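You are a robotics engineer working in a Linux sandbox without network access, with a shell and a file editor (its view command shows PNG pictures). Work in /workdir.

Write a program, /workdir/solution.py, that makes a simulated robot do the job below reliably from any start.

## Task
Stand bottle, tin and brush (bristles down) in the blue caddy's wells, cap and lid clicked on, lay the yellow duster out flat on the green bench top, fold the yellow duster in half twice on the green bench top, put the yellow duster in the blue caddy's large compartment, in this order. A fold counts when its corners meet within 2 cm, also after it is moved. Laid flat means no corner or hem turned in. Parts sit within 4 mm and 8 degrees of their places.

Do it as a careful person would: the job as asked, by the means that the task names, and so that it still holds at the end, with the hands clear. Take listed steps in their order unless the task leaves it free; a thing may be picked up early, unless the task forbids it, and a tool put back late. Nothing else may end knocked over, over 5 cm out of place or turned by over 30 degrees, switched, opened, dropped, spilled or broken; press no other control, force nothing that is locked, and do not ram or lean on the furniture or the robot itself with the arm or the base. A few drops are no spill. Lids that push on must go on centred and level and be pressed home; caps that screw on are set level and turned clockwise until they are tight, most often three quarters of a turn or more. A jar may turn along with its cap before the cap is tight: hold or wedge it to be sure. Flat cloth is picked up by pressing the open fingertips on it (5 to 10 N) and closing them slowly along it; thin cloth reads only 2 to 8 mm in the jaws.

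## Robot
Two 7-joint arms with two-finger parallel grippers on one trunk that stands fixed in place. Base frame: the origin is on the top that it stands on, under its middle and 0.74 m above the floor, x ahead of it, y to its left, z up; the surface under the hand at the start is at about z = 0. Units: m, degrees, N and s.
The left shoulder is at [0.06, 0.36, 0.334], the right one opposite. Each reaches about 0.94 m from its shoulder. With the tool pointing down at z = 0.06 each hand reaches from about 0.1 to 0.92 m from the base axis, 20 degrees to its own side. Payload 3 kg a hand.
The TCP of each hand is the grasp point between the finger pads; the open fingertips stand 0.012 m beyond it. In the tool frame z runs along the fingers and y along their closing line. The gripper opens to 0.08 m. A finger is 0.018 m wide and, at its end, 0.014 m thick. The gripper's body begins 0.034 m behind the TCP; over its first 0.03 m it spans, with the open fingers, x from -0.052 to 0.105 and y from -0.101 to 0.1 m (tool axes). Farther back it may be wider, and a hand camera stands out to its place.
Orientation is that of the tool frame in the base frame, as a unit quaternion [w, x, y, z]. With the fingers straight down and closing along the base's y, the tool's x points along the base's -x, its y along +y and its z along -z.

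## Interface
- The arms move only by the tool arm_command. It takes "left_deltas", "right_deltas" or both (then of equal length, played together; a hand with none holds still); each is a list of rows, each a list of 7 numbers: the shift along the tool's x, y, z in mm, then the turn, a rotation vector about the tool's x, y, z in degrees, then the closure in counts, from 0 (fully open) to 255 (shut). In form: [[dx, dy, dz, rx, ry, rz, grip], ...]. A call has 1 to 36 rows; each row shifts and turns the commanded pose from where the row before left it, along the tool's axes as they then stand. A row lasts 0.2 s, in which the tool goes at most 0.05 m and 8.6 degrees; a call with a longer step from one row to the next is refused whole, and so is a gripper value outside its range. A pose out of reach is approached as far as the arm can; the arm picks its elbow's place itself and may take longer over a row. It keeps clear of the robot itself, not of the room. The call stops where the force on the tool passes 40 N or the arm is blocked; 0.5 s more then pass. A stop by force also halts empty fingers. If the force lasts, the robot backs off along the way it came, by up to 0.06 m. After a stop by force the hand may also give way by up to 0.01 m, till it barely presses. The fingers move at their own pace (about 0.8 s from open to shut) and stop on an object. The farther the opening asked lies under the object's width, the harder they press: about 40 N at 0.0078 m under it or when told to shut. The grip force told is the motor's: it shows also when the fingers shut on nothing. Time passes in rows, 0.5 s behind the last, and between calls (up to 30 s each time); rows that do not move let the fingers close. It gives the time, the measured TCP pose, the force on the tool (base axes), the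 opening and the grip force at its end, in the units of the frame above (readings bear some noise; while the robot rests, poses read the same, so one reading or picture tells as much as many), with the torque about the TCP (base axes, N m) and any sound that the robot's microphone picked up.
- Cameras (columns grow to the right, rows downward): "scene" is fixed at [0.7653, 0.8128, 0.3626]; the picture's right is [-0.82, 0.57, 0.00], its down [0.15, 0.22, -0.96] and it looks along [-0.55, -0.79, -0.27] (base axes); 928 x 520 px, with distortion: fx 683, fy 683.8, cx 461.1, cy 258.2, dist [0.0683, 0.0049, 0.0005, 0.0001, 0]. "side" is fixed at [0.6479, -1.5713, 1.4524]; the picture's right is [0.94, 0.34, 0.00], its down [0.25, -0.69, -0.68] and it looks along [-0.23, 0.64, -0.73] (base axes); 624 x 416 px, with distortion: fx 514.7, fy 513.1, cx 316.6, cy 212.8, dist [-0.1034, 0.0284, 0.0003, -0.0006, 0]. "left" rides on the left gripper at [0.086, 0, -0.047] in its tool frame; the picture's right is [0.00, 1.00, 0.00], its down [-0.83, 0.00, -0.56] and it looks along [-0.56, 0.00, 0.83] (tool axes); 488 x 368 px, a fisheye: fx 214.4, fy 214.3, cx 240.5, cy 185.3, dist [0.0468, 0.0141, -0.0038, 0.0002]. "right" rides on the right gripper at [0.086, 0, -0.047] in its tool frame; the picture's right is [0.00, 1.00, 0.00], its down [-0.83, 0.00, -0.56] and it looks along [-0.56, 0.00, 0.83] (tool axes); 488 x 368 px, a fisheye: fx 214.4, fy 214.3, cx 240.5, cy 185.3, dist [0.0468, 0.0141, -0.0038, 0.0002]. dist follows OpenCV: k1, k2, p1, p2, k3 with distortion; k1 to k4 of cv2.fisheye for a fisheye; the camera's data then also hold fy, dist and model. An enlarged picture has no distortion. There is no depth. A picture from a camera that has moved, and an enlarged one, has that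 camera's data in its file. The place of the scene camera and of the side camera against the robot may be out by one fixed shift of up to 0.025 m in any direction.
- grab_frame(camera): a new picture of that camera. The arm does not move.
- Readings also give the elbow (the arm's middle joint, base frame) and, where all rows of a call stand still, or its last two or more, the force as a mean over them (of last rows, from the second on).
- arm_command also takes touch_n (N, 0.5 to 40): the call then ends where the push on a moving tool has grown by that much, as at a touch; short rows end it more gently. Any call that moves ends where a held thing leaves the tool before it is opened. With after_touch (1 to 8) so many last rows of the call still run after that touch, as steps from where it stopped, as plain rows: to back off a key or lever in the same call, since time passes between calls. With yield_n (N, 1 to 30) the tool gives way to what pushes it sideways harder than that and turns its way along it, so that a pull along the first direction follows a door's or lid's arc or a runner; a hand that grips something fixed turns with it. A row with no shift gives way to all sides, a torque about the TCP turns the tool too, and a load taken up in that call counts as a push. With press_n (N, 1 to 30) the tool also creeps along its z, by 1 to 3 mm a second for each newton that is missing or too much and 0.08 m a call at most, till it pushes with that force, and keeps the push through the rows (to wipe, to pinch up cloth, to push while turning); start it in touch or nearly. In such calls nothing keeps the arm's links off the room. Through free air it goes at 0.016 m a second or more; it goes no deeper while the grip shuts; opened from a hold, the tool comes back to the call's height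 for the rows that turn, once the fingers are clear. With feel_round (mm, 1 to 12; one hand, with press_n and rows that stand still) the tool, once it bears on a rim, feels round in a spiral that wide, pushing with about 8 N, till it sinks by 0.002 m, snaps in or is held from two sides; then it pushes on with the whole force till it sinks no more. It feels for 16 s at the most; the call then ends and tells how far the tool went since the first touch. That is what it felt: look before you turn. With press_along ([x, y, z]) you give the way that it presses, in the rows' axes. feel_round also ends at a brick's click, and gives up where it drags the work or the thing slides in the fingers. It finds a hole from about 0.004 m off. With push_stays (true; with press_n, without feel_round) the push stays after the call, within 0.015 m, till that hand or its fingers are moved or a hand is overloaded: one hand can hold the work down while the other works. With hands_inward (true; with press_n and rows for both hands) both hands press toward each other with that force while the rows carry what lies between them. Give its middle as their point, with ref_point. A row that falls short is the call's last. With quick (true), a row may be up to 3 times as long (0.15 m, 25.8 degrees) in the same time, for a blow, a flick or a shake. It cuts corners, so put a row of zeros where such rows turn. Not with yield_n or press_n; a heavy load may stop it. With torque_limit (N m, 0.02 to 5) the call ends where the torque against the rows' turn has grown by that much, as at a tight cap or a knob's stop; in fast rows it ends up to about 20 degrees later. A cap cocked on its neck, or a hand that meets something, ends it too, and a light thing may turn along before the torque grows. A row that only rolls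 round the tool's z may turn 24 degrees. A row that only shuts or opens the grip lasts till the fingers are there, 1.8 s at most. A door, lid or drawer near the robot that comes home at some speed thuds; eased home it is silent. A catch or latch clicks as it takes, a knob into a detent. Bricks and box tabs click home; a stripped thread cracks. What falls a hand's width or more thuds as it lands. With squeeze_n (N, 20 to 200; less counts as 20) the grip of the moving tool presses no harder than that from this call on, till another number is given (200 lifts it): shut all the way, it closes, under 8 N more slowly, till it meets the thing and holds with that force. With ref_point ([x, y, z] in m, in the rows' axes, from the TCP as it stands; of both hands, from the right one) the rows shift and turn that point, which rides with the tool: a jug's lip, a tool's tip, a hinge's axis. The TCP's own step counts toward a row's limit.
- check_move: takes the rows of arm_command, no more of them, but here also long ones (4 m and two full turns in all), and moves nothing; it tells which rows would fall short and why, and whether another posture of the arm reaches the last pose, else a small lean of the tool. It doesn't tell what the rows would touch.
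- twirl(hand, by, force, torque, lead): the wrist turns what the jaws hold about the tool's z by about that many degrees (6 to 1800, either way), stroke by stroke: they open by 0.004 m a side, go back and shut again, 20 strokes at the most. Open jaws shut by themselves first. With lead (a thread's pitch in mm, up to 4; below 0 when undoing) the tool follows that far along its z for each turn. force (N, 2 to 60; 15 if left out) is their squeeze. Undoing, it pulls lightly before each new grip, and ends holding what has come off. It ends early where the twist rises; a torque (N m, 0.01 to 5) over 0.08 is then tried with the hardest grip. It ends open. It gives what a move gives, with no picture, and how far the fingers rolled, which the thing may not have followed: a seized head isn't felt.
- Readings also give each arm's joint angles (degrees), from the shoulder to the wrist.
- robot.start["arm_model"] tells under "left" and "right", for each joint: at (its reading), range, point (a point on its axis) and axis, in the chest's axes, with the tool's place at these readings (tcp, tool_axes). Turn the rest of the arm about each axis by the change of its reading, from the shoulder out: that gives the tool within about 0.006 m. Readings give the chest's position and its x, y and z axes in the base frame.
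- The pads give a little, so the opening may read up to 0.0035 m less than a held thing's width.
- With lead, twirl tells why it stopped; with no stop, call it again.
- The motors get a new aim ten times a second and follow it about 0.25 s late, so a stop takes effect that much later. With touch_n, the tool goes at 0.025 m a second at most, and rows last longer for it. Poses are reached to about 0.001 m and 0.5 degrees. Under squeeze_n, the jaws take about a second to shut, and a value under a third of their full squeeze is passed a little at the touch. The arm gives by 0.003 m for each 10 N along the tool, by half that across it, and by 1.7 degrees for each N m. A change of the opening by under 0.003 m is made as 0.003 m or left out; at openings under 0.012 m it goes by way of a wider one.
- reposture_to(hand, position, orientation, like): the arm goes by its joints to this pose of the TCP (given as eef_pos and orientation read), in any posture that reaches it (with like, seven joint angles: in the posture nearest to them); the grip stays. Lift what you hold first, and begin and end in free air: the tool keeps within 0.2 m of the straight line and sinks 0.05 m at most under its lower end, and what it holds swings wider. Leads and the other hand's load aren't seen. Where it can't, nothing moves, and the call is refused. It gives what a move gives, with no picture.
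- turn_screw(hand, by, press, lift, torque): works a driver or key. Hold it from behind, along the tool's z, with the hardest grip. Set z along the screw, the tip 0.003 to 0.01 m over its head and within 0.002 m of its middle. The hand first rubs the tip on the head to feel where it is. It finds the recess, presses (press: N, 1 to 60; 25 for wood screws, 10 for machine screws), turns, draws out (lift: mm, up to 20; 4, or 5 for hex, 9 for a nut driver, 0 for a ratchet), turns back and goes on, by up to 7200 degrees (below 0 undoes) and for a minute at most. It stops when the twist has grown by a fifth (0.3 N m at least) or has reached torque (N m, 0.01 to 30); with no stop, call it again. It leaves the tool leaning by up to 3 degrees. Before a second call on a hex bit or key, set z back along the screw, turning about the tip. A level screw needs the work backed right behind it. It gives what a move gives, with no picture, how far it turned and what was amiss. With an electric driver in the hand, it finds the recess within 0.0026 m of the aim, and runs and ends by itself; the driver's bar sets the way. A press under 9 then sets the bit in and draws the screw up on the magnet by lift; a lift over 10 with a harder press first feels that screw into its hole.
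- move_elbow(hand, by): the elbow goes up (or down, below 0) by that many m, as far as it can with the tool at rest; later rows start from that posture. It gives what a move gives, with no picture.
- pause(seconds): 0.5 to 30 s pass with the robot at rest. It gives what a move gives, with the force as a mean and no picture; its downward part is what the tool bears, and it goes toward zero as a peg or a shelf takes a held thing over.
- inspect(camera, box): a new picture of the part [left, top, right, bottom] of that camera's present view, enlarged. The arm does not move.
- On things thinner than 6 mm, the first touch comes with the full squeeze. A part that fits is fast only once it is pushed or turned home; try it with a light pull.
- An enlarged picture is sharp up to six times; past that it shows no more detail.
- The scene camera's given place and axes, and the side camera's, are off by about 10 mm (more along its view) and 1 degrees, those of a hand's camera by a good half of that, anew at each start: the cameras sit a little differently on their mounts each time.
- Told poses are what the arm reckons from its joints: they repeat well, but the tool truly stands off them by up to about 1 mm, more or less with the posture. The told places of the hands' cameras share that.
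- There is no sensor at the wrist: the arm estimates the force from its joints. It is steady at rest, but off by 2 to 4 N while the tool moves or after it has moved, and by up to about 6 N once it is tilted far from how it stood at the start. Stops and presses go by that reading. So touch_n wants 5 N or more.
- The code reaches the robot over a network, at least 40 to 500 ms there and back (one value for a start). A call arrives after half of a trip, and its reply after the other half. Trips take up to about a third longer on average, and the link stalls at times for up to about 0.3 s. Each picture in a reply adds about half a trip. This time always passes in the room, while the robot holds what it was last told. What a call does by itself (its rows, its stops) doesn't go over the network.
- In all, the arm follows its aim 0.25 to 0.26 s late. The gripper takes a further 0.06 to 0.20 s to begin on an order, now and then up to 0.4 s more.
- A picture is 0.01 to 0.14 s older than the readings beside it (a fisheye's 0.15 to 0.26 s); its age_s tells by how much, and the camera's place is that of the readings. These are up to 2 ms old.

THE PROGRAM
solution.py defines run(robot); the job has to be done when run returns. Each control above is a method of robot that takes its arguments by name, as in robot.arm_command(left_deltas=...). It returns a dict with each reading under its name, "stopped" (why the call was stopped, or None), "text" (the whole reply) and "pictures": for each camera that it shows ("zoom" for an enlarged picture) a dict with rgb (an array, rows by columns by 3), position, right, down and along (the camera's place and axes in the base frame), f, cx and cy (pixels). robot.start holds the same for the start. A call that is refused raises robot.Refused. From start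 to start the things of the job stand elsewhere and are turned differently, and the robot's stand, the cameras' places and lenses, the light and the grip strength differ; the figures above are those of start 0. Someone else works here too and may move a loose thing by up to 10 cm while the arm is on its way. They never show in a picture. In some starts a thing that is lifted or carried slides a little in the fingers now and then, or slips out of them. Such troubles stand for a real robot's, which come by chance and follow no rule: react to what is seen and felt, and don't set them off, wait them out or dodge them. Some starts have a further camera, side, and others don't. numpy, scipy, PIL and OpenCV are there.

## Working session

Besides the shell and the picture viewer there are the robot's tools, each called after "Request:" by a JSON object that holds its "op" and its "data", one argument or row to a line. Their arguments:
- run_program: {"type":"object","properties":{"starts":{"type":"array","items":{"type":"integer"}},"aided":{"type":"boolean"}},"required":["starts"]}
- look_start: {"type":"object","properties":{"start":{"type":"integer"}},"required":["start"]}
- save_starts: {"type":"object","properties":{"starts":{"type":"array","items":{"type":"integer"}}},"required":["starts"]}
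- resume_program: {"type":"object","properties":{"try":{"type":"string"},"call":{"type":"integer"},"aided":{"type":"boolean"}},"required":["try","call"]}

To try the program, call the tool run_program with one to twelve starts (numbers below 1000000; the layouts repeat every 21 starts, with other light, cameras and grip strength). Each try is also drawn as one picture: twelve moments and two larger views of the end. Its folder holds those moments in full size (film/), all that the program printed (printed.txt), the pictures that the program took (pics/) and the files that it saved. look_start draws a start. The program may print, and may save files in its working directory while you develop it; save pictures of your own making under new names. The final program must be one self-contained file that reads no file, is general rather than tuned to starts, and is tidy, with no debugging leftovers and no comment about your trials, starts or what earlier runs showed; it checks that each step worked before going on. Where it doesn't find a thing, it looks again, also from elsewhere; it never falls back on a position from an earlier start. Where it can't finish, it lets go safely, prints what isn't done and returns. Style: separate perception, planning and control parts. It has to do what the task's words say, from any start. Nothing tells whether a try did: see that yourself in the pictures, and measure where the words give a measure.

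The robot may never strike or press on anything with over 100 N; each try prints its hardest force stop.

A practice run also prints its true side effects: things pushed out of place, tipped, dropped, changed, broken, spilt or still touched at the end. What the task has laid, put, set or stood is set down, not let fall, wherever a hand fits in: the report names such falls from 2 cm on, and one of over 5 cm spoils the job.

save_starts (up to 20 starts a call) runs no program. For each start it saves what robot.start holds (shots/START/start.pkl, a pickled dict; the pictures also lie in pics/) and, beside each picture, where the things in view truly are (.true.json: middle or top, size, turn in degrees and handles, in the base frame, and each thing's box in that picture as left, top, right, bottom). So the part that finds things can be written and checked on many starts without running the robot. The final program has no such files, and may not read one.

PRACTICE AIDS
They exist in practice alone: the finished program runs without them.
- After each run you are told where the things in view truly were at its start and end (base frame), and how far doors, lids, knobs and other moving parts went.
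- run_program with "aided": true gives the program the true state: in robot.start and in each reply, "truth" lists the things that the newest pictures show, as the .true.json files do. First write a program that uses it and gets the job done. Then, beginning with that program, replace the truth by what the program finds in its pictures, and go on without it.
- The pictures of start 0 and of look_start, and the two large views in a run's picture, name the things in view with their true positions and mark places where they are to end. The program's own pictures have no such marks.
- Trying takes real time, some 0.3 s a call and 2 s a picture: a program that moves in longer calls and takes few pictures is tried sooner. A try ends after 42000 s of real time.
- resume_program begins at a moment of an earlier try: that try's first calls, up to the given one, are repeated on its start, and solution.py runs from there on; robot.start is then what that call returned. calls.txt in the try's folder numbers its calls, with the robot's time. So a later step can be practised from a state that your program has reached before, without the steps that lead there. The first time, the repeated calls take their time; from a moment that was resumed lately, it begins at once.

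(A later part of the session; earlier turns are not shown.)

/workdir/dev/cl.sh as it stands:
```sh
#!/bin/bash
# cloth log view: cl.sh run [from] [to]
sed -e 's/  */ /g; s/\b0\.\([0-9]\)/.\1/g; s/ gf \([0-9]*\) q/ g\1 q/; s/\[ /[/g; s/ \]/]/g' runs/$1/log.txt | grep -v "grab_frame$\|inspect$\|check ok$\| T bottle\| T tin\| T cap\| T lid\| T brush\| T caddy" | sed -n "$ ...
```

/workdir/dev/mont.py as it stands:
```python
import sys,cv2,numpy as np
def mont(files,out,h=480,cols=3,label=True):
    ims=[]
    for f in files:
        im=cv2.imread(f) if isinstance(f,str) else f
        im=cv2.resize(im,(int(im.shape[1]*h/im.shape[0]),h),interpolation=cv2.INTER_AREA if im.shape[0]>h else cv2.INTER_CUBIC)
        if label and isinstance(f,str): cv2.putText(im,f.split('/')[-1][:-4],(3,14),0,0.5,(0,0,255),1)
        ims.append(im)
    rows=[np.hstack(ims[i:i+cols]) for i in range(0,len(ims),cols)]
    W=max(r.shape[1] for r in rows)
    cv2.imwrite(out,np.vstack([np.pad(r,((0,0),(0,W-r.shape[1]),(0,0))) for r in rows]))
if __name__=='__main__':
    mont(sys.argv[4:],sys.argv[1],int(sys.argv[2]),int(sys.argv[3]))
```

Request:
{"op": "run_program", "data": {
  "starts": [8,9],
  "aided": true
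}}

```text
start 8: the program ran to its end; ended at 175 s after 80 calls; force stops 0; side effects: none; picture: runs/030_start8/film.png
truly, at the start (base frame, m): spray bottle middle [0.05, 0.149, 0.051], turned 134.0 degrees; polish tin middle [0.136, 0.182, 0.025], turned 134.0 degrees; grille brush middle [0.241, 0.283, 0.025], turned 134.0 degrees; teal cap middle [0.106, 0.105, 0.02], turned 134.0 degrees; red lid middle [0.194, 0.238, 0.014], turned 134.0 degrees; yellow duster middle [0.354, -0.015, 0.019], its own corners [[0.332, -0.123, 0.001], [0.287, -0.022, 0.001], [0.302, -0.011, 0.013], [0.46, -0.025, 0.001]], 25% lying open; green bench top top [0.247, -0.177, 0.0], turned 135.0 degrees; blue caddy's large compartment top [0.636, -0.24, 0.004], turned 135.0 degrees; blue caddy middle [0.608, -0.269, 0.013], turned 135.0 degrees; care kit board middle [0.157, 0.203, 0.004], turned 134.0 degrees; side rail middle [0.476, -0.167, -0.172], turned -45.0 degrees
truly, at the end (base frame, m): spray bottle middle [0.05, 0.149, 0.051], turned 134.0 degrees; polish tin middle [0.136, 0.182, 0.025], turned 134.0 degrees; grille brush middle [0.241, 0.283, 0.025], turned 134.0 degrees; teal cap middle [0.106, 0.105, 0.02], turned 134.0 degrees; red lid middle [0.194, 0.238, 0.014], turned 134.0 degrees; yellow duster middle [0.486, -0.062, 0.009], its own corners [[0.434, -0.053, 0.003], [0.402, -0.084, 0.004], [0.372, -0.077, 0.001], [0.387, -0.067, 0.003]], 28% lying open; green bench top top [0.247, -0.177, 0.0], turned 135.0 degrees; blue caddy's large compartment top [0.636, -0.24, 0.004], turned 135.0 degrees; blue caddy middle [0.608, -0.269, 0.013], turned 135.0 degrees; side rail middle [0.476, -0.167, -0.172], turned -45.0 degrees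; panel kit board middle [0.405, -0.238, -0.186], turned 135.0 degrees; end block middle [0.292, -0.026, -0.177], turned 135.0 degrees; care kit board middle [0.157, 0.203, 0.004], turned 134.0 degrees; cover nut middle [0.436, -0.24, -0.3], turned 135.0 degrees; cover nut middle [0.481, -0.286, -0.3], turned 135.0 degrees; end block middle [0.237, 0.029, -0.177], turned 135.0 degrees
truly, parts that move: brown postal box left front ear turns from 90 (shut) to 0 (open) degrees: -0 at the start, -0 to -0 on the way, -0 at the end

start 9: the program ran to its end; ended at 109 s after 70 calls; force stops 1, the hardest at 40 N; side effects: none; picture: runs/030_start9/film.png
truly, at the start (base frame, m): spray bottle middle [0.017, 0.141, 0.051], turned 139.0 degrees; polish tin middle [0.1, 0.182, 0.025], turned 139.0 degrees; grille brush middle [0.196, 0.292, 0.025], turned 139.0 degrees; teal cap middle [0.077, 0.102, 0.02], turned 139.0 degrees; red lid middle [0.153, 0.242, 0.014], turned 139.0 degrees; yellow duster middle [0.354, -0.015, 0.019], its own corners [[0.332, -0.123, 0.001], [0.287, -0.022, 0.001], [0.302, -0.011, 0.013], [0.46, -0.025, 0.001]], 25% lying open; green bench top top [0.248, -0.177, 0.0], turned 135.0 degrees; blue caddy's large compartment top [0.636, -0.24, 0.004], turned 135.0 degrees; blue caddy middle [0.608, -0.269, 0.013], turned 135.0 degrees
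truly, at the end (base frame, m): spray bottle middle [0.017, 0.141, 0.051], turned 139.0 degrees; polish tin middle [0.1, 0.182, 0.025], turned 139.0 degrees; grille brush middle [0.196, 0.292, 0.025], turned 139.0 degrees; teal cap middle [0.077, 0.102, 0.02], turned 139.0 degrees; red lid middle [0.153, 0.242, 0.014], turned 139.0 degrees; yellow duster middle [0.418, -0.023, 0.002], its own corners [[0.619, -0.037, 0.003], [0.405, -0.23, 0.001], [0.212, -0.005, 0.001], [0.412, 0.166, 0.001]], 96% lying open; green bench top top [0.248, -0.177, 0.0], turned 135.0 degrees; blue caddy's large compartment top [0.636, -0.24, 0.004], turned 135.0 degrees; blue caddy middle [0.608, -0.269, 0.013], turned 135.0 degrees; care kit board middle [0.12, 0.205, 0.004], turned 139.0 degrees; panel kit board middle [0.405, -0.238, -0.186], turned 135.0 degrees; lens ring middle [0.674, -0.45, -0.181], turned 135.0 degrees
```

```bash
cd /workdir; bash dev/cl.sh 030_start8 | grep -v " T duster" | cut -c1-165 | tail -n +6
```

```text
 #13 t24.7 w118 swing l [.1001 .5394 .2199] [-34.7 .2 -0.] F [-1. 1. -0.] gap .0801 g0 q [2 -16 5 155 2 42 -74]
 #14 t27.7 w133 l [.1001 .5405 .2196] [-35.2 -.2 .3] F [-1. 1. -0.] gap .0801 g0 q [3 -16 5 154 2 42 -75]
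 #14 t27.7 w133 r [.277 .3091 .3255] [132.2 20. .2] F [-0. -0. -1.] gap .0801 g0 q [11 7 42 110 -16 81 -29]
 PAIRS 01:111/111 02:116/117 03:161/161 12:19/22 13:173/173 23:159/159 open .25
 QUAD [[.141, .241], [.345, .142], [.326, .319], [.265, .352]] sides [227. 179. 70. 167.] gaps [14. 16. 1. 11.] dent 59 skew -24
>> spread (., ([.3197 .385], 90, ((.2900, .3300), (.2800, .2850), (.2350, .2250), (.1000, .0800), (.0370, .0250), (.0000, .0155)), .0350))
 #19 t33.9 w163 l [.3239 .3031 .0598] [-121.3 -4.7 .1] F [-1. -0. 0.] gap .0501 g0 q [26 28 17 127 -9 29 -118]
 #19 t33.9 w163 r [.3262 .1623 .061] [70.9 10.4 -.2] F [-2. 0. 0.] gap .0599 g0 q [2 14 34 153 -13 26 23]
 = reach [] True
 #21 t36.4 w180 l [.3251 .3026 .0172] [-121.3 -5.2 -.2] F [-0. 2. 0.] gap .0501 g0 q [26 34 16 125 -11 25 -117]
 #21 t36.4 w180 r [.3272 .1636 .0167] [71.5 9.9 0.] F [0. 0. 1.] gap .0599 g0 q [9 23 25 150 -24 20 30]
 #22 t41.4 w245 l [.327 .3025 .0145] [-121.2 -4.9 .1] F [-0. 0. 6.] gap .0154 g0 q [27 35 15 125 -11 25 -116]
 #22 t41.4 w245 r [.3277 .1643 .0155] [71.6 9.4 -.3] F [1. 2. 6.] gap .0129 g0 q [9 23 24 150 -25 19 30]
 #23 t43.2 w268 l [.3261 .3028 .0146] [-121.2 -5. 0.] F [-2. -1. 5.] gap .0025 g28 q [27 35 15 125 -11 25 -116]
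 #23 t43.2 w268 r [.327 .1637 .0157] [71.4 9.6 .3] F [-1. 2. 3.] gap .002 g28 q [10 23 24 150 -25 20 31]
 = take [] True
 #24 t48.8 w344 l [.1931 .095 .3283] [-.2 3.9 .2] F [3. 1. 1.] gap .0025 g28 q [24 -20 43 134 16 66 13]
 #24 t48.8 w344 r [.4451 .0946 .3285] [179.7 3.9 -.2] F [-3. 0. -1.] gap .002 g28 q [18 -39 2 155 -2 62 -113]
 #26 t54.3 w410 l [.1943 .3862 .0162] [-.1 4. -.2] F [1. -0. 2.] gap .0025 g28 q [11 24 16 146 -30 16 10]
 #26 t54.3 w410 r [.4434 .3856 .0159] [-179.9 3.8 .2] F [-2. 1. 1.] gap .002 g28 q [26 41 5 110 -15 28 -92]
 #27 t56.8 w430 l [.1937 .4236 .0558] [-.1 4. -.2] F [-0. 0. -0.] gap .0344 g0 q [2 18 22 147 -23 22 0]
 #27 t56.8 w430 r [.4437 .4226 .0557] [-179.9 3.8 .2] F [0. 2. -1.] gap .0339 g0 q [26 40 7 103 -14 36 -93]
<< spread True
 #28 t59.5 w438 l [.0996 .5399 .2199] [-34.7 0. .3] F [-1. 1. 1.] gap .0801 g0 q [-7 -16 15 154 6 42 -77]
 #28 t59.5 w438 r [.2765 .3086 .326] [132. 20. 0.] F [1. 2. -2.] gap .0801 g0 q [42 6 9 111 -12 81 -31]
 PAIRS 01:273/273 02:406/406 03:282/282 12:296/296 13:391/391 23:275/275 open .91
 QUAD [[.156, .133], [.458, .135], [.435, .409], [.176, .42]] sides [302. 275. 260. 288.] gaps [4. 9. 6. 2.] dent 20 skew -8
>> spread (., ([.3197 .14], -90, ((.2900, .3300), (.2800, .2850), (.2350, .2250), (.1000, .0800), (.0370, .0250), (.0000, .0155)), .0350))
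 #33 t65.8 w460 l [.1961 .1491 .0586] [-.3 4.8 -.2] F [-0. -1. 0.] gap .0501 g0 q [17 24 42 144 -34 27 43]
 #33 t65.8 w460 r [.4098 .1488 .0606] [-180. -14.8 -.1] F [0. 2. 0.] gap .0501 g0 q [35 12 -8 153 39 25 -144]
 = reach [] True
 #35 t68.3 w471 l [.1964 .1499 .0163] [-.3 4.9 -.2] F [-1. -1. 1.] gap .0501 g0 q [24 30 33 141 -42 23 49]
 #35 t68.3 w471 r [.4089 .1483 .0178] [179.5 -14.9 -.1] F [0. 1. 0.] gap .0501 g0 q [34 20 -5 150 50 21 -153]
 #36 t72.9 w509 l [.1975 .1494 .0142] [-.1 5.1 -.1] F [-0. -0. 6.] gap .0154 g0 q [24 31 32 141 -42 23 49]
 #36 t72.9 w509 r [.4079 .1487 .0153] [179.7 -14.9 .3] F [0. 2. 7.] gap .0154 g0 q [34 21 -4 150 51 20 -155]
 #37 t74.7 w524 l [.1968 .1498 .0143] [-.1 4.9 -.2] F [-1. 1. 5.] gap .0053 g3 q [24 31 32 141 -43 23 49]
 #37 t74.7 w524 r [.4079 .1481 .0154] [179.6 -15. .2] F [0. 2. 6.] gap .0059 g3 q [34 21 -4 150 51 20 -154]
 = take [] True
 #38 t78.8 w572 l [.2147 .4308 .3278] [-.4 4.1 .1] F [0. -0. 0.] gap .0025 g28 q [-10 -18 36 134 10 65 -26]
 #38 t78.8 w572 r [.4265 .4308 .3269] [179.9 3.8 -.2] F [-1. 2. 1.] gap .0022 g28 q [42 19 -9 94 -1 66 -101]
 #40 t84.3 w650 l [.214 .1393 .0157] [.1 4.1 .2] F [1. 2. 0.] gap .0025 g28 q [28 31 30 138 -40 23 48]
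 #40 t84.3 w650 r [.4272 .1401 .0184] [179.8 4.1 .2] F [-1. 5. 6.] gap .0022 g28 q [37 20 -11 158 -5 1 -103]
 #41 t86.8 w681 l [.2135 .1023 .0556] [.1 4.1 .2] F [0. 0. -0.] gap .0344 g0 q [27 27 37 138 -33 28 47]
 #41 t86.8 w681 r [.4272 .1022 .0553] [179.9 4.1 .2] F [-1. 0. -3.] gap .0342 g0 q [43 9 -20 166 -9 4 -103]
<< spread True
 #42 t89.8 w691 l [.0992 .5392 .2207] [-34.9 .3 -.2] F [-0. 0. 1.] gap .0798 g0 q [-6 -17 14 155 6 42 -77]
 #42 t89.8 w691 r [.2763 .3091 .3248] [132.6 20.3 -.5] F [-0. 2. -1.] gap .0801 g0 q [54 6 -3 110 -11 81 -33]
 PAIRS 01:289/289 02:412/412 03:295/295 12:288/288 13:408/408 23:289/289 open .94
 QUAD [[.178, .106], [.475, .107], [.473, .387], [.186, .387]] sides [297. 280. 287. 281.] gaps [3. 1. 4. 0.] dent 10 skew 4
>> fold_once (., ([[.1783 .1063] [.4752 .107] [.4729 .3866] [.1858 .3869]], [.2969 .2796 .2871 .2807], [.0033 .001 .0042 .0005], .0104))
 #46 t95.1 w722 l [.2034 .2461 .0618] [0. 4.7 .2] F [-1. -0. -0.] gap .0398 g0 q [10 19 36 148 -27 24 26]
 #46 t95.1 w722 r [.4535 .2487 .0605] [179.7 .2 .4] F [-1. 1. -2.] gap .04 g0 q [30 21 -3 140 3 19 -111]
 = reach [] True
 #48 t97.7 w737 l [.2028 .2468 .0165] [0. 5.1 -.3] F [-1. 1. -0.] gap .0398 g0 q [18 27 26 145 -37 20 34]
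 #48 t97.7 w737 r [.4533 .2469 .0161] [-179.8 -.2 -.1] F [0. 2. -0.] gap .04 g0 q [28 28 -1 137 3 15 -111]
 #49 t106.5 w825 l [.2025 .2473 .0146] [-.2 4.7 -0.] F [-0. -0. 3.] gap .0151 g0 q [18 27 26 145 -38 19 34]
 #49 t106.5 w825 r [.4533 .2473 .0139] [-179.8 .1 -.2] F [-0. 0. 6.] gap .0146 g0 q [28 28 -2 137 2 14 -111]
 #50 t108.4 w848 l [.2031 .2465 .0145] [-.2 4.8 .1] F [-0. -1. 6.] gap .0022 g28 q [18 27 26 145 -38 19 33]
 #50 t108.4 w848 r [.4532 .2477 .0139] [-179.8 .1 .1] F [-1. 1. 6.] gap .002 g26 q [28 28 -1 137 3 14 -111]
 = take [] True
 #51 t111.5 w883 l [.1933 .165 .1591] [.3 4.8 -.3] F [1. 0. 0.] gap .0022 g28 q [7 -1 56 148 4 38 15]
 #51 t111.5 w883 r [.4461 .1643 .1579] [-179.8 -.3 -.4] F [-0. 2. -0.] gap .002 g26 q [26 -5 -2 155 0 31 -112]
 #53 t116.4 w939 l [.1931 .3842 .0186] [-.2 4.9 .1] F [1. -1. 1.] gap .0022 g28 q [2 25 24 146 -37 19 15]
 #53 t116.4 w939 r [.4475 .3856 .0189] [-179.9 .2 .1] F [-2. 0. -0.] gap .002 g25 q [31 41 0 110 0 29 -104]
 #54 t118.6 w961 l [.193 .3906 .0582] [-.1 4.8 0.] F [-1. 1. -0.] gap .0342 g0 q [-4 18 31 148 -28 24 8]
 #54 t118.6 w961 r [.4472 .3914 .0582] [-179.9 .2 .1] F [1. 2. -2.] gap .0339 g0 q [31 36 0 110 0 33 -104]
<< fold_once True
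 #55 t122.0 w970 l [.1015 .5402 .2206] [-35.1 .1 -.1] F [-1. -0. -0.] gap .0801 g0 q [-14 -17 22 154 10 42 -80]
 #55 t122.0 w970 r [.2769 .3588 .3256] [132.4 20. -.2] F [-0. 1. -2.] gap .0798 g0 q [55 14 -4 99 -11 83 -34]
 PAIRS 01:33/33 02:310/310 03:296/296 12:294/294 13:281/281 23:16/16 open .5
 QUAD [[.166, .251], [.473, .238], [.468, .378], [.178, .394]] sides [307. 140. 290. 143.] gaps [1. 14. 2. 1.] dent 13 skew -6
>> fold_again (., ([[.1663 .2511] [.4726 .238] [.4677 .3784] [.178 .3941]], [.3066 .1405 .2901 .1435], [.0012 .0138 .0025 .001], .0128))
 #59 t127.6 w989 l [.3222 .3646 .0593] [-91.3 -10.1 .1] F [0. 1. -1.] gap .07 g0 q [-5 35 38 126 -23 30 -87]
 #59 t127.6 w989 r [.3201 .2618 .0598] [88.5 4.9 .2] F [-0. -1. -1.] gap .07 g0 q [52 21 -9 138 6 26 -6]
 = reach [] True
 #61 t130.9 w1007 l [.3212 .3659 .0183] [-91.3 -10.1 .1] F [-1. 0. -0.] gap .07 g0 q [-2 40 34 125 -27 26 -86]
 #62 t136.2 w1071 l [.3232 .3648 .0156] [-91.5 -9.7 -.2] F [-2. -1. 9.] gap .0151 g0 q [-1 41 33 124 -27 26 -85]
 #63 t138.1 w1101 l [.3231 .3649 .0156] [-91.5 -9.6 0.] F [-0. 2. 10.] gap .0036 g28 q [-1 40 33 124 -27 26 -85]
 = take [] True
 #64 t139.5 w1124 l [.3215 .3644 .0318] [-91.4 -9.9 .3] F [0. 0. 0.] gap .0036 g28 q [-2 38 35 125 -26 28 -86]
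 #65 t141.2 w1153 r [.32 .2621 .0178] [88.5 4.9 .3] F [1. -1. -1.] gap .0697 g0 q [50 28 -7 136 8 21 -7]
 #66 t145.1 w1218 r [.3194 .2627 .0152] [89. 4.4 -.3] F [-4. -0. 11.] gap .014 g3 q [49 28 -6 136 9 21 -8]
 #67 t146.9 w1249 r [.3199 .2625 .0154] [88.6 4.7 -.4] F [-1. 3. 7.] gap .0042 g5 q [49 28 -6 136 9 21 -8]
 = take [] True
 #68 t150.7 w1318 l [.1891 .3431 .1494] [-89.9 -10. .1] F [-0. -0. -0.] gap .0036 g28 q [-66 20 96 154 -19 32 -87]
 #68 t150.7 w1318 r [.1893 .2364 .1457] [90. 5. .2] F [1. 1. -0.] gap .0039 g4 q [61 6 -3 141 2 37 12]
 #70 t156.0 w1400 l [.4203 .3428 .0252] [-90. -9.9 -.2] F [-0. 1. 2.] gap .0036 g28 q [2 53 39 104 -34 39 -78]
 #70 t156.0 w1400 r [.4203 .2376 .0247] [90. 4.5 .3] F [-2. 1. -0.] gap .0039 g4 q [40 26 -8 139 7 20 -19]
 #71 t158.2 w1435 l [.4255 .3429 .0653] [-90. -9.9 -.2] F [-1. 0. 0.] gap .0336 g0 q [0 49 42 104 -32 42 -78]
 #71 t158.2 w1435 r [.4257 .237 .0648] [90. 4.5 .4] F [0. 2. -2.] gap .0339 g0 q [40 19 -10 140 4 25 -18]
<< fold_again True
 #72 t161.0 w1448 l [.101 .5397 .2197] [-34.9 -.4 -0.] F [1. -0. 0.] gap .0801 g0 q [-39 -23 48 154 25 45 -91]
 #72 t161.0 w1448 r [.277 .3091 .3269] [132.7 20. -.5] F [-2. 0. -1.] gap .0795 g0 q [51 6 0 110 -12 81 -33]
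 PAIRS 01:49/49 02:72/72 03:56/56 12:28/29 13:21/21 23:18/18 open .27
 QUAD [[.316, .214], [.47, .228], [.443, .378], [.299, .369]] sides [155. 153. 145. 156.] gaps [1. 3. 7. 15.] dent 14 skew -14
>> shift_bundle (., ([[.3158 .2138] [.4699 .2275] [.443 .3784] [.2985 .3692]], [.1547 .1532 .1448 .1563], [.0006 .0035 .0074 .0153], .0145), ([.4197 .28], 0, ((.2100
 #76 t166.0 w1467 r [.4509 .2837 .06] [99.8 .2 .3] F [3. -0. 0.] gap .0395 g0 q [39 25 -10 133 10 23 -34]
 = reach [] True
 #78 t168.4 w1482 r [.4498 .2825 .0201] [100.4 -.3 .2] F [1. -0. 2.] gap .0395 g0 q [37 30 -7 131 12 18 -36]
 #79 t172.3 w1537 r [.4509 .2833 .0163] [100.4 -.2 -.3] F [0. 1. 1.] gap .0134 g2 q [36 31 -7 131 12 18 -36]
 STOP stopped in row 7 (right hand): the held thing left the tool; the commanded pose is now the measured 
 = take [] False
 #80 t174.7 w1567 r [.4519 .2832 .0554] [100.4 -.2 -.3] F [1. 1. -2.] gap .0342 g0 q [37 25 -8 132 10 23 -35]
<< shift_bundle False
```

```bash
cd /workdir && bash dev/cl.sh 030_start9 | grep -v " T duster" | cut -c1-165 | grep -v "^ #[0-9]* t.* [lr] " ; bash dev/cl.sh 030_start9 | tail -22; ls runs/030_start8/pics runs/030_start9/pics | grep -v json | tr '\n' ' '
```

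```text
 PAIRS 01:111/111 02:116/117 03:161/161 12:19/22 13:173/173 23:159/159 open .25
 QUAD [[.142, .238], [.346, .14], [.325, .321], [.259, .351]] sides [226. 183. 72. 162.] gaps [12. 17. 3. 10.] dent 59 skew -27
>> spread (., ([.3188 .385], 90, ((.2900, .3300), (.2800, .2850), (.2350, .2250), (.1000, .0800), (.0370, .0250), (.0000, .0155)), .0350))
 = reach [] True
 = take [] True
<< spread True
 PAIRS 01:285/285 02:410/410 03:278/278 12:296/296 13:407/407 23:297/297 open .95
 QUAD [[.161, .115], [.462, .122], [.448, .391], [.173, .414]] sides [301. 270. 275. 298.] gaps [3. 7. 3. 3.] dent 18 skew -12
>> spread (., ([.3188 .14], -90, ((.2900, .3300), (.2800, .2850), (.2350, .2250), (.1000, .0800), (.0370, .0250), (.0000, .0155)), .0350))
 = reach [] True
 = take [] True
<< spread True
 PAIRS 01:289/289 02:411/411 03:296/296 12:284/284 13:407/407 23:287/287 open .95
 QUAD [[.174, .106], [.472, .111], [.468, .388], [.179, .387]] sides [298. 277. 289. 281.] gaps [3. 2. 3. 1.] dent 14 skew 5
>> spread (., ([.3188 .385], 90, ((.2900, .3300), (.2800, .2850), (.2350, .2250), (.1000, .0800), (.0370, .0250), (.0000, .0155)), .0350))
 = reach [] True
 = take [] True
<< spread True
 PAIRS 01:295/295 02:415/415 03:288/288 12:294/294 13:394/394 23:268/268 open .97
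 QUAD [[.153, .139], [.451, .123], [.466, .416], [.176, .419]] sides [299. 294. 290. 281.] gaps [2. 4. 6. 0.] dent 4 skew 13
>> slide (., {right:((.4280, .1476, .0179, 180.0000, -15, .0000, .0000), [.0048 -.0052]), left:((.1964, .3970, .0167, .0000, 5, .0000, .0000), [-.0048 .0052])})
<< slide None
 PAIRS 01:295/295 02:412/412 03:290/290 12:297/297 13:400/400 23:267/267 open .98
 QUAD [[.154, .144], [.45, .123], [.465, .417], [.173, .425]] sides [297. 295. 291. 282.] gaps [1. 2. 4. 2.] dent 3 skew 4
>> fold_once (., ([[.1539 .1439] [.45 .1225] [.4646 .4174] [.1733 .4248]], [.2968 .2952 .2914 .2816], [.0012 .0018 .0045 .0015], .0031))
 = reach [] True
 STOP stopped in row 4 (left hand): the force on the tool passed its limit at 40 N (the readings are from 
 = take [] False
<< fold_once False
 #61 t97.8 w842 r [.433 .1427 .0398] [179.7 -15.1 -.3] F [0. -1. 0.] gap .0 g27 q [58 19 -31 150 54 30 -158]
 T duster [[.463, .415, .002], [.448, .12, .001], [.153, .144, .001], [.173, .411, .001]] open .98 .015
<< slide None
 #62 t100.3 w853 l [.0994 .5392 .2202] [-34.9 0. .2] F [1. 1. -1.] gap .08 g0 q [-16 -18 25 154 11 42 -81]
 #62 t100.3 w853 r [.2741 .3061 .3267] [132.6 19.9 -.1] F [1. 0. 0.] gap .08 g0 q [54 5 -2 111 -11 80 -32]
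 PAIRS 01:295/295 02:412/412 03:290/290 12:297/297 13:400/400 23:267/267 open .98
 QUAD [[.154, .144], [.45, .123], [.465, .417], [.173, .425]] sides [297. 295. 291. 282.] gaps [1. 2. 4. 2.] dent 3 skew 4
>> fold_once (., ([[.1539 .1439] [.45 .1225] [.4646 .4174] [.1733 .4248]], [.2968 .2952 .2914 .2816], [.0012 .0018 .0045 .0015], .0031))
 #66 t103.2 w870 l [.1849 .2836 .0593] [-3. 10. -.1] F [1. 0. -1.] gap .04 g0 q [-3 21 44 148 -31 31 22]
 #66 t103.2 w870 r [.4369 .2717 .06] [177.4 .3 -0.] F [0. 1. 0.] gap .04 g0 q [30 23 -1 136 0 21 -103]
 = reach [] True
 #68 t104.5 w879 l [.1848 .2837 .0175] [-3. 10. -.1] F [-0. 0. 1.] gap .04 g0 q [4 28 35 145 -41 28 28]
 #68 t104.5 w879 r [.4364 .2705 .0161] [177.4 -.2 .2] F [-1. 1. 1.] gap .04 g0 q [28 30 0 134 0 16 -104]
 #69 t106.2 w896 l [.1841 .2839 .0148] [-2.5 9.6 -.1] F [-0. 1. 1.] gap .034 g0 q [4 28 34 145 -41 27 29]
 #69 t106.2 w896 r [.4359 .2709 .0142] [177.4 -0. .1] F [-1. 0. 0.] gap .0343 g0 q [29 30 0 134 0 16 -103]
 STOP stopped in row 4 (left hand): the force on the tool passed its limit at 40 N (the readings are from 
 T duster [[.464, .412, .003], [.45, .124, .001], [.153, .146, .001], [.174, .409, .001]] open .96 .015
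 = take [] False
 #70 t108.6 w919 l [.1861 .2835 .0551] [-2.5 9.7 -.1] F [2. 0. -1.] gap .034 g0 q [-2 21 43 148 -32 30 22]
 #70 t108.6 w919 r [.4381 .271 .0537] [177.4 -0. .1] F [0. 1. 1.] gap .0343 g0 q [28 24 1 136 -1 21 -103]
 T duster [[.464, .412, .003], [.449, .124, .001], [.153, .146, .001], [.174, .409, .001]] open .96 .014
<< fold_once False
runs/030_start8/pics: 000_left.png 000_right.png 000_scene.png 000_side.png 004_right.png 006_right.png 007_zoom.png 010_right.png 011_zoom.png 014_right.png 015_zoom.png 019_right.png 020_zoom.png 021_zoom.png 025_right.png 033_zoom.png 039_right.png 040_zoom.png 041_zoom.png 045_right.png 052_zoom.png 058_right.png 059_zoom.png 060_zoom.png 063_right.png 069_zoom.png 074_right.png 076_zoom.png 077_zoom.png 079_right.png 091_zoom.png 096_right.png 097_zoom.png 098_zoom.png 101_right.png  runs/030_start9/pics: 000_left.png 000_right.png 000_scene.png 000_side.png 003_right.png 006_right.png 007_zoom.png 010_right.png 011_zoom.png 013_right.png 014_zoom.png 018_right.png 019_zoom.png 020_zoom.png 024_right.png 031_zoom.png 036_right.png 037_zoom.png 038_zoom.png 042_right.png 049_zoom.png 054_right.png 055_zoom.png 056_zoom.png 060_right.png 066_zoom.png 071_right.png 072_zoom.png 073_zoom.png 079_right.png 080_zoom.png 081_zoom.png 083_right.png 
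```

```bash
cd /workdir && P=runs/030_start8/pics; python3 dev/mont.py my/m1.png 400 3 $P/059_zoom.png $P/060_zoom.png $P/069_zoom.png $P/076_zoom.png $P/077_zoom.png $P/091_zoom.png $P/097_zoom.png $P/098_zoom.png; grep " T duster" runs/030_start8/log.txt | tail -32 | cut -c15-150
```

```text
 [[0.32, 0.153, 0.001], [0.24, 0.173, 0.003], [0.232, 0.194, 0.01], [0.341, 0.313, 0.002]] open 0.24 0.063
 [[0.322, 0.15, 0.001], [0.245, 0.169, 0.002], [0.233, 0.188, 0.008], [0.335, 0.317, 0.002]] open 0.23 0.059
 [[0.458, 0.095, 0.311], [0.457, 0.1, 0.059], [0.175, 0.091, 0.049], [0.173, 0.095, 0.318]] open 0.1 0.34
 [[0.458, 0.095, 0.311], [0.45, 0.102, 0.058], [0.175, 0.074, 0.05], [0.173, 0.095, 0.318]] open 0.1 0.34
 [[0.457, 0.386, 0.001], [0.459, 0.128, 0.001], [0.163, 0.118, 0.001], [0.175, 0.387, 0.006]] open 0.85 0.035
 [[0.457, 0.407, 0.004], [0.451, 0.134, 0.001], [0.155, 0.136, 0.001], [0.175, 0.411, 0.001]] open 0.91 0.028
 [[0.459, 0.404, 0.005], [0.44, 0.123, 0.001], [0.165, 0.124, 0.002], [0.165, 0.408, 0.001]] open 0.93 0.015
 [[0.46, 0.403, 0.005], [0.433, 0.122, 0.003], [0.164, 0.129, 0.006], [0.165, 0.405, 0.001]] open 0.92 0.016
 [[0.48, 0.425, 0.055], [0.447, 0.404, 0.324], [0.177, 0.425, 0.313], [0.186, 0.419, 0.05]] open 0.1 0.331
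 [[0.479, 0.436, 0.054], [0.443, 0.404, 0.323], [0.177, 0.425, 0.314], [0.185, 0.434, 0.05]] open 0.1 0.331
 [[0.476, 0.401, 0.001], [0.462, 0.12, 0.013], [0.18, 0.129, 0.002], [0.18, 0.402, 0.001]] open 0.91 0.023
 [[0.478, 0.382, 0.001], [0.467, 0.093, 0.001], [0.179, 0.098, 0.001], [0.183, 0.387, 0.001]] open 0.94 0.016
 [[0.479, 0.369, 0.001], [0.473, 0.105, 0.002], [0.175, 0.11, 0.001], [0.181, 0.375, 0.001]] open 0.9 0.013
 [[0.482, 0.366, 0.001], [0.472, 0.107, 0.001], [0.174, 0.115, 0.001], [0.182, 0.372, 0.001]] open 0.88 0.012
 [[0.472, 0.154, 0.028], [0.46, 0.15, 0.001], [0.163, 0.162, 0.015], [0.175, 0.163, 0.018]] open 0.13 0.151
 [[0.472, 0.153, 0.028], [0.46, 0.151, 0.001], [0.164, 0.161, 0.015], [0.175, 0.163, 0.018]] open 0.13 0.151
 [[0.474, 0.271, 0.002], [0.46, 0.24, 0.001], [0.165, 0.255, 0.016], [0.178, 0.263, 0.014]] open 0.49 0.02
 [[0.475, 0.264, 0.002], [0.459, 0.235, 0.001], [0.165, 0.25, 0.008], [0.179, 0.258, 0.008]] open 0.5 0.025
 [[0.475, 0.266, 0.002], [0.46, 0.236, 0.001], [0.165, 0.25, 0.008], [0.179, 0.258, 0.008]] open 0.51 0.025
 [[0.467, 0.284, 0.002], [0.455, 0.255, 0.001], [0.174, 0.273, 0.008], [0.188, 0.279, 0.008]] open 0.45 0.028
 [[0.465, 0.284, 0.002], [0.45, 0.257, 0.001], [0.18, 0.275, 0.004], [0.194, 0.28, 0.005]] open 0.43 0.032
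 [[0.462, 0.285, 0.002], [0.448, 0.258, 0.001], [0.182, 0.271, 0.001], [0.194, 0.278, 0.003]] open 0.42 0.048
 [[0.462, 0.285, 0.002], [0.448, 0.258, 0.001], [0.181, 0.272, 0.002], [0.195, 0.277, 0.003]] open 0.43 0.048
 [[0.436, 0.263, 0.002], [0.412, 0.24, 0.002], [0.212, 0.252, 0.006], [0.224, 0.261, 0.006]] open 0.36 0.048
 [[0.438, 0.264, 0.002], [0.416, 0.239, 0.001], [0.216, 0.248, 0.002], [0.224, 0.26, 0.005]] open 0.37 0.048
 [[0.216, 0.264, 0.003], [0.194, 0.235, 0.03], [0.166, 0.22, 0.031], [0.168, 0.238, 0.029]] open 0.12 0.172
 [[0.219, 0.264, 0.004], [0.198, 0.233, 0.03], [0.177, 0.22, 0.029], [0.177, 0.238, 0.028]] open 0.11 0.172
 [[0.352, 0.274, 0.004], [0.34, 0.227, 0.003], [0.319, 0.213, 0.001], [0.32, 0.231, 0.004]] open 0.22 0.051
 [[0.351, 0.274, 0.005], [0.34, 0.227, 0.003], [0.317, 0.211, 0.001], [0.319, 0.228, 0.004]] open 0.27 0.04
 [[0.351, 0.274, 0.005], [0.34, 0.227, 0.004], [0.315, 0.211, 0.001], [0.319, 0.228, 0.004]] open 0.27 0.038
 [[0.352, 0.27, 0.003], [0.354, 0.224, 0.004], [0.329, 0.207, 0.001], [0.332, 0.226, 0.003]] open 0.26 0.043
 [[0.344, 0.269, 0.003], [0.344, 0.225, 0.004], [0.317, 0.209, 0.001], [0.321, 0.226, 0.003]] open 0.28 0.04
```

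View /workdir/my/m1.png

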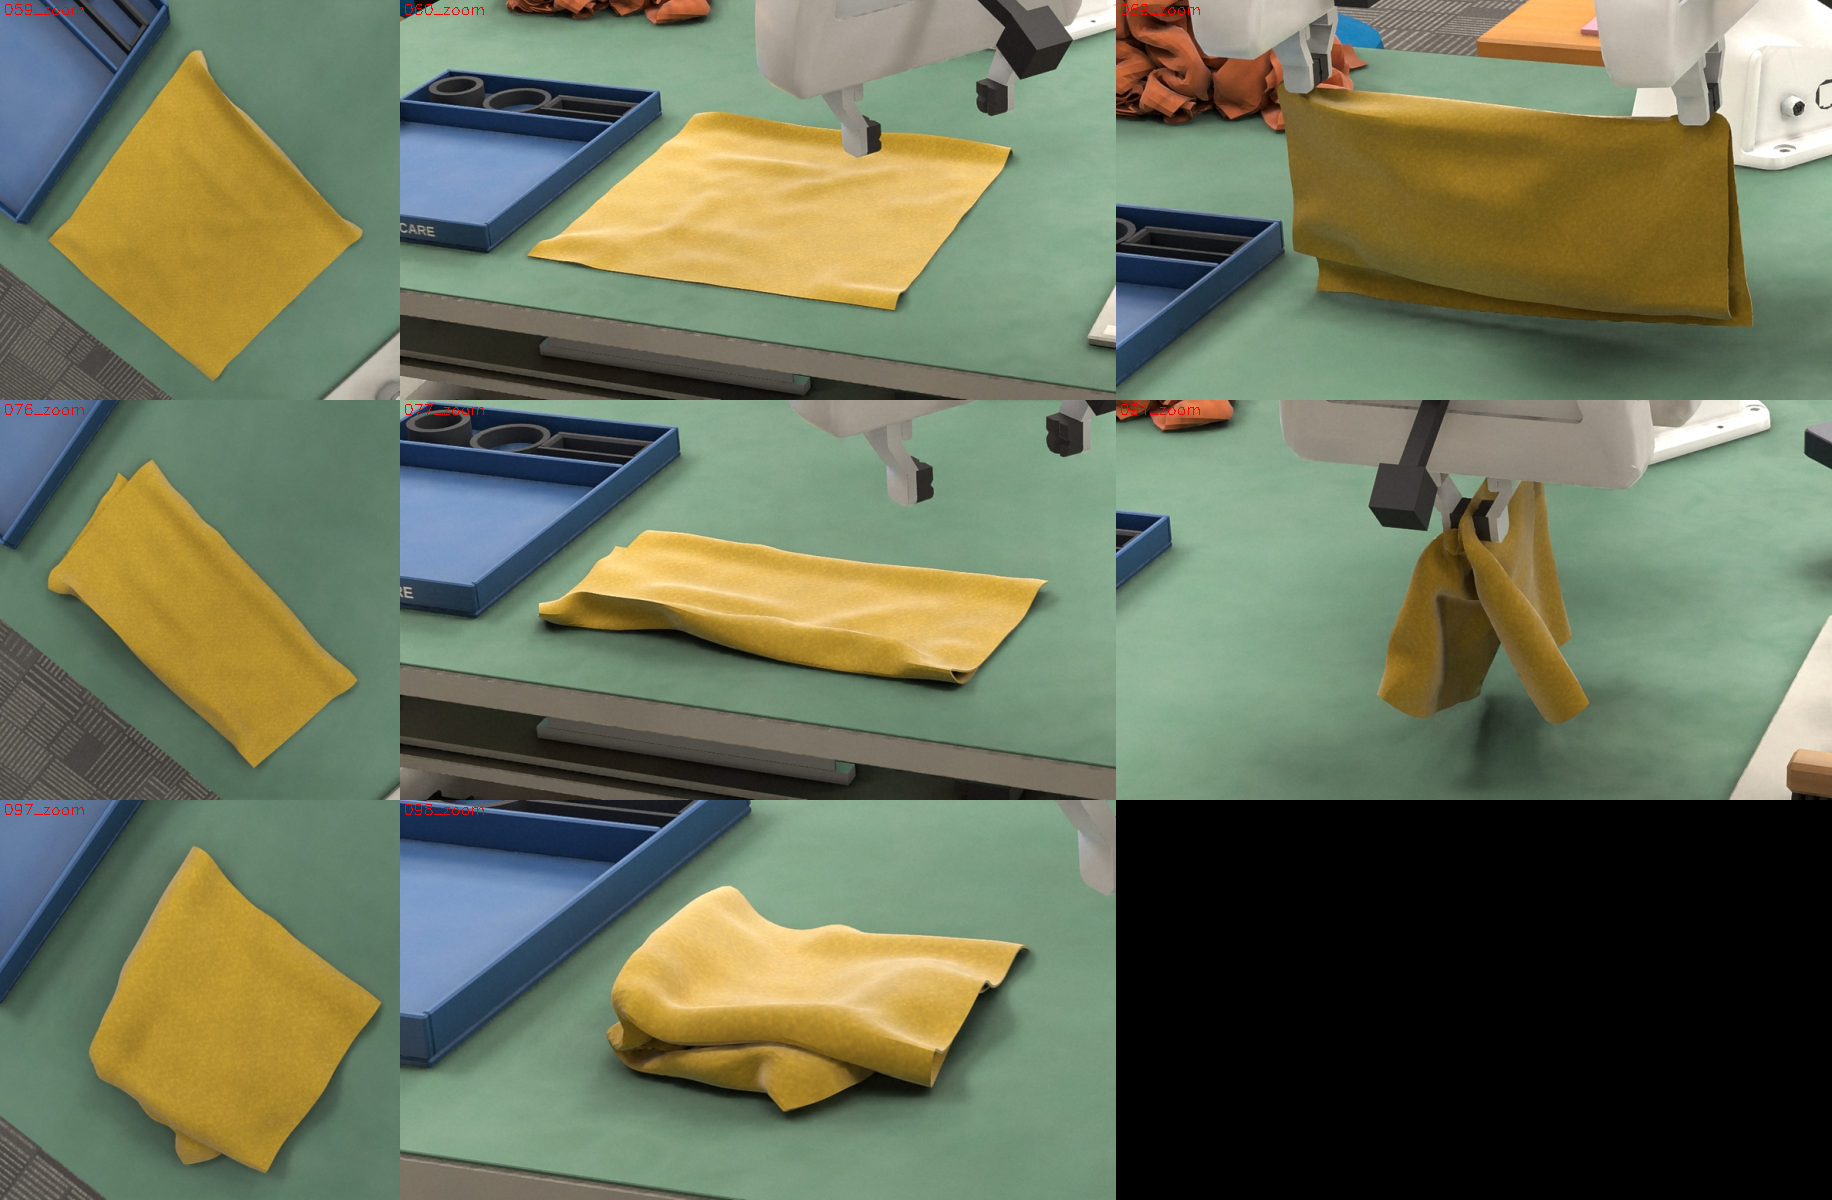

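```bash
cd /workdir && P=runs/030_start8/pics; Q=runs/030_start9/pics; python3 dev/mont.py my/m1.png 560 2 $P/052_zoom.png $Q/066_zoom.png $Q/056_zoom.png $Q/073_zoom.png $Q/081_zoom.png $Q/080_zoom.png; cat runs/030_start8/calls.txt | sed -n 48,66p | cut -c1-100
```

```text
48 97.7 s arm_command
49 106.5 s arm_command
50 108.4 s arm_command
51 111.5 s arm_command
52 112.1 s inspect
53 116.4 s arm_command
54 118.6 s arm_command
55 122.0 s arm_command
56 122.5 s grab_frame
57 123.4 s inspect
58 124.3 s inspect
59 127.6 s arm_command
60 128.1 s grab_frame
61 130.9 s arm_command
62 136.2 s arm_command
63 138.1 s arm_command
64 139.5 s arm_command
65 141.2 s arm_command
66 145.1 s arm_command
```

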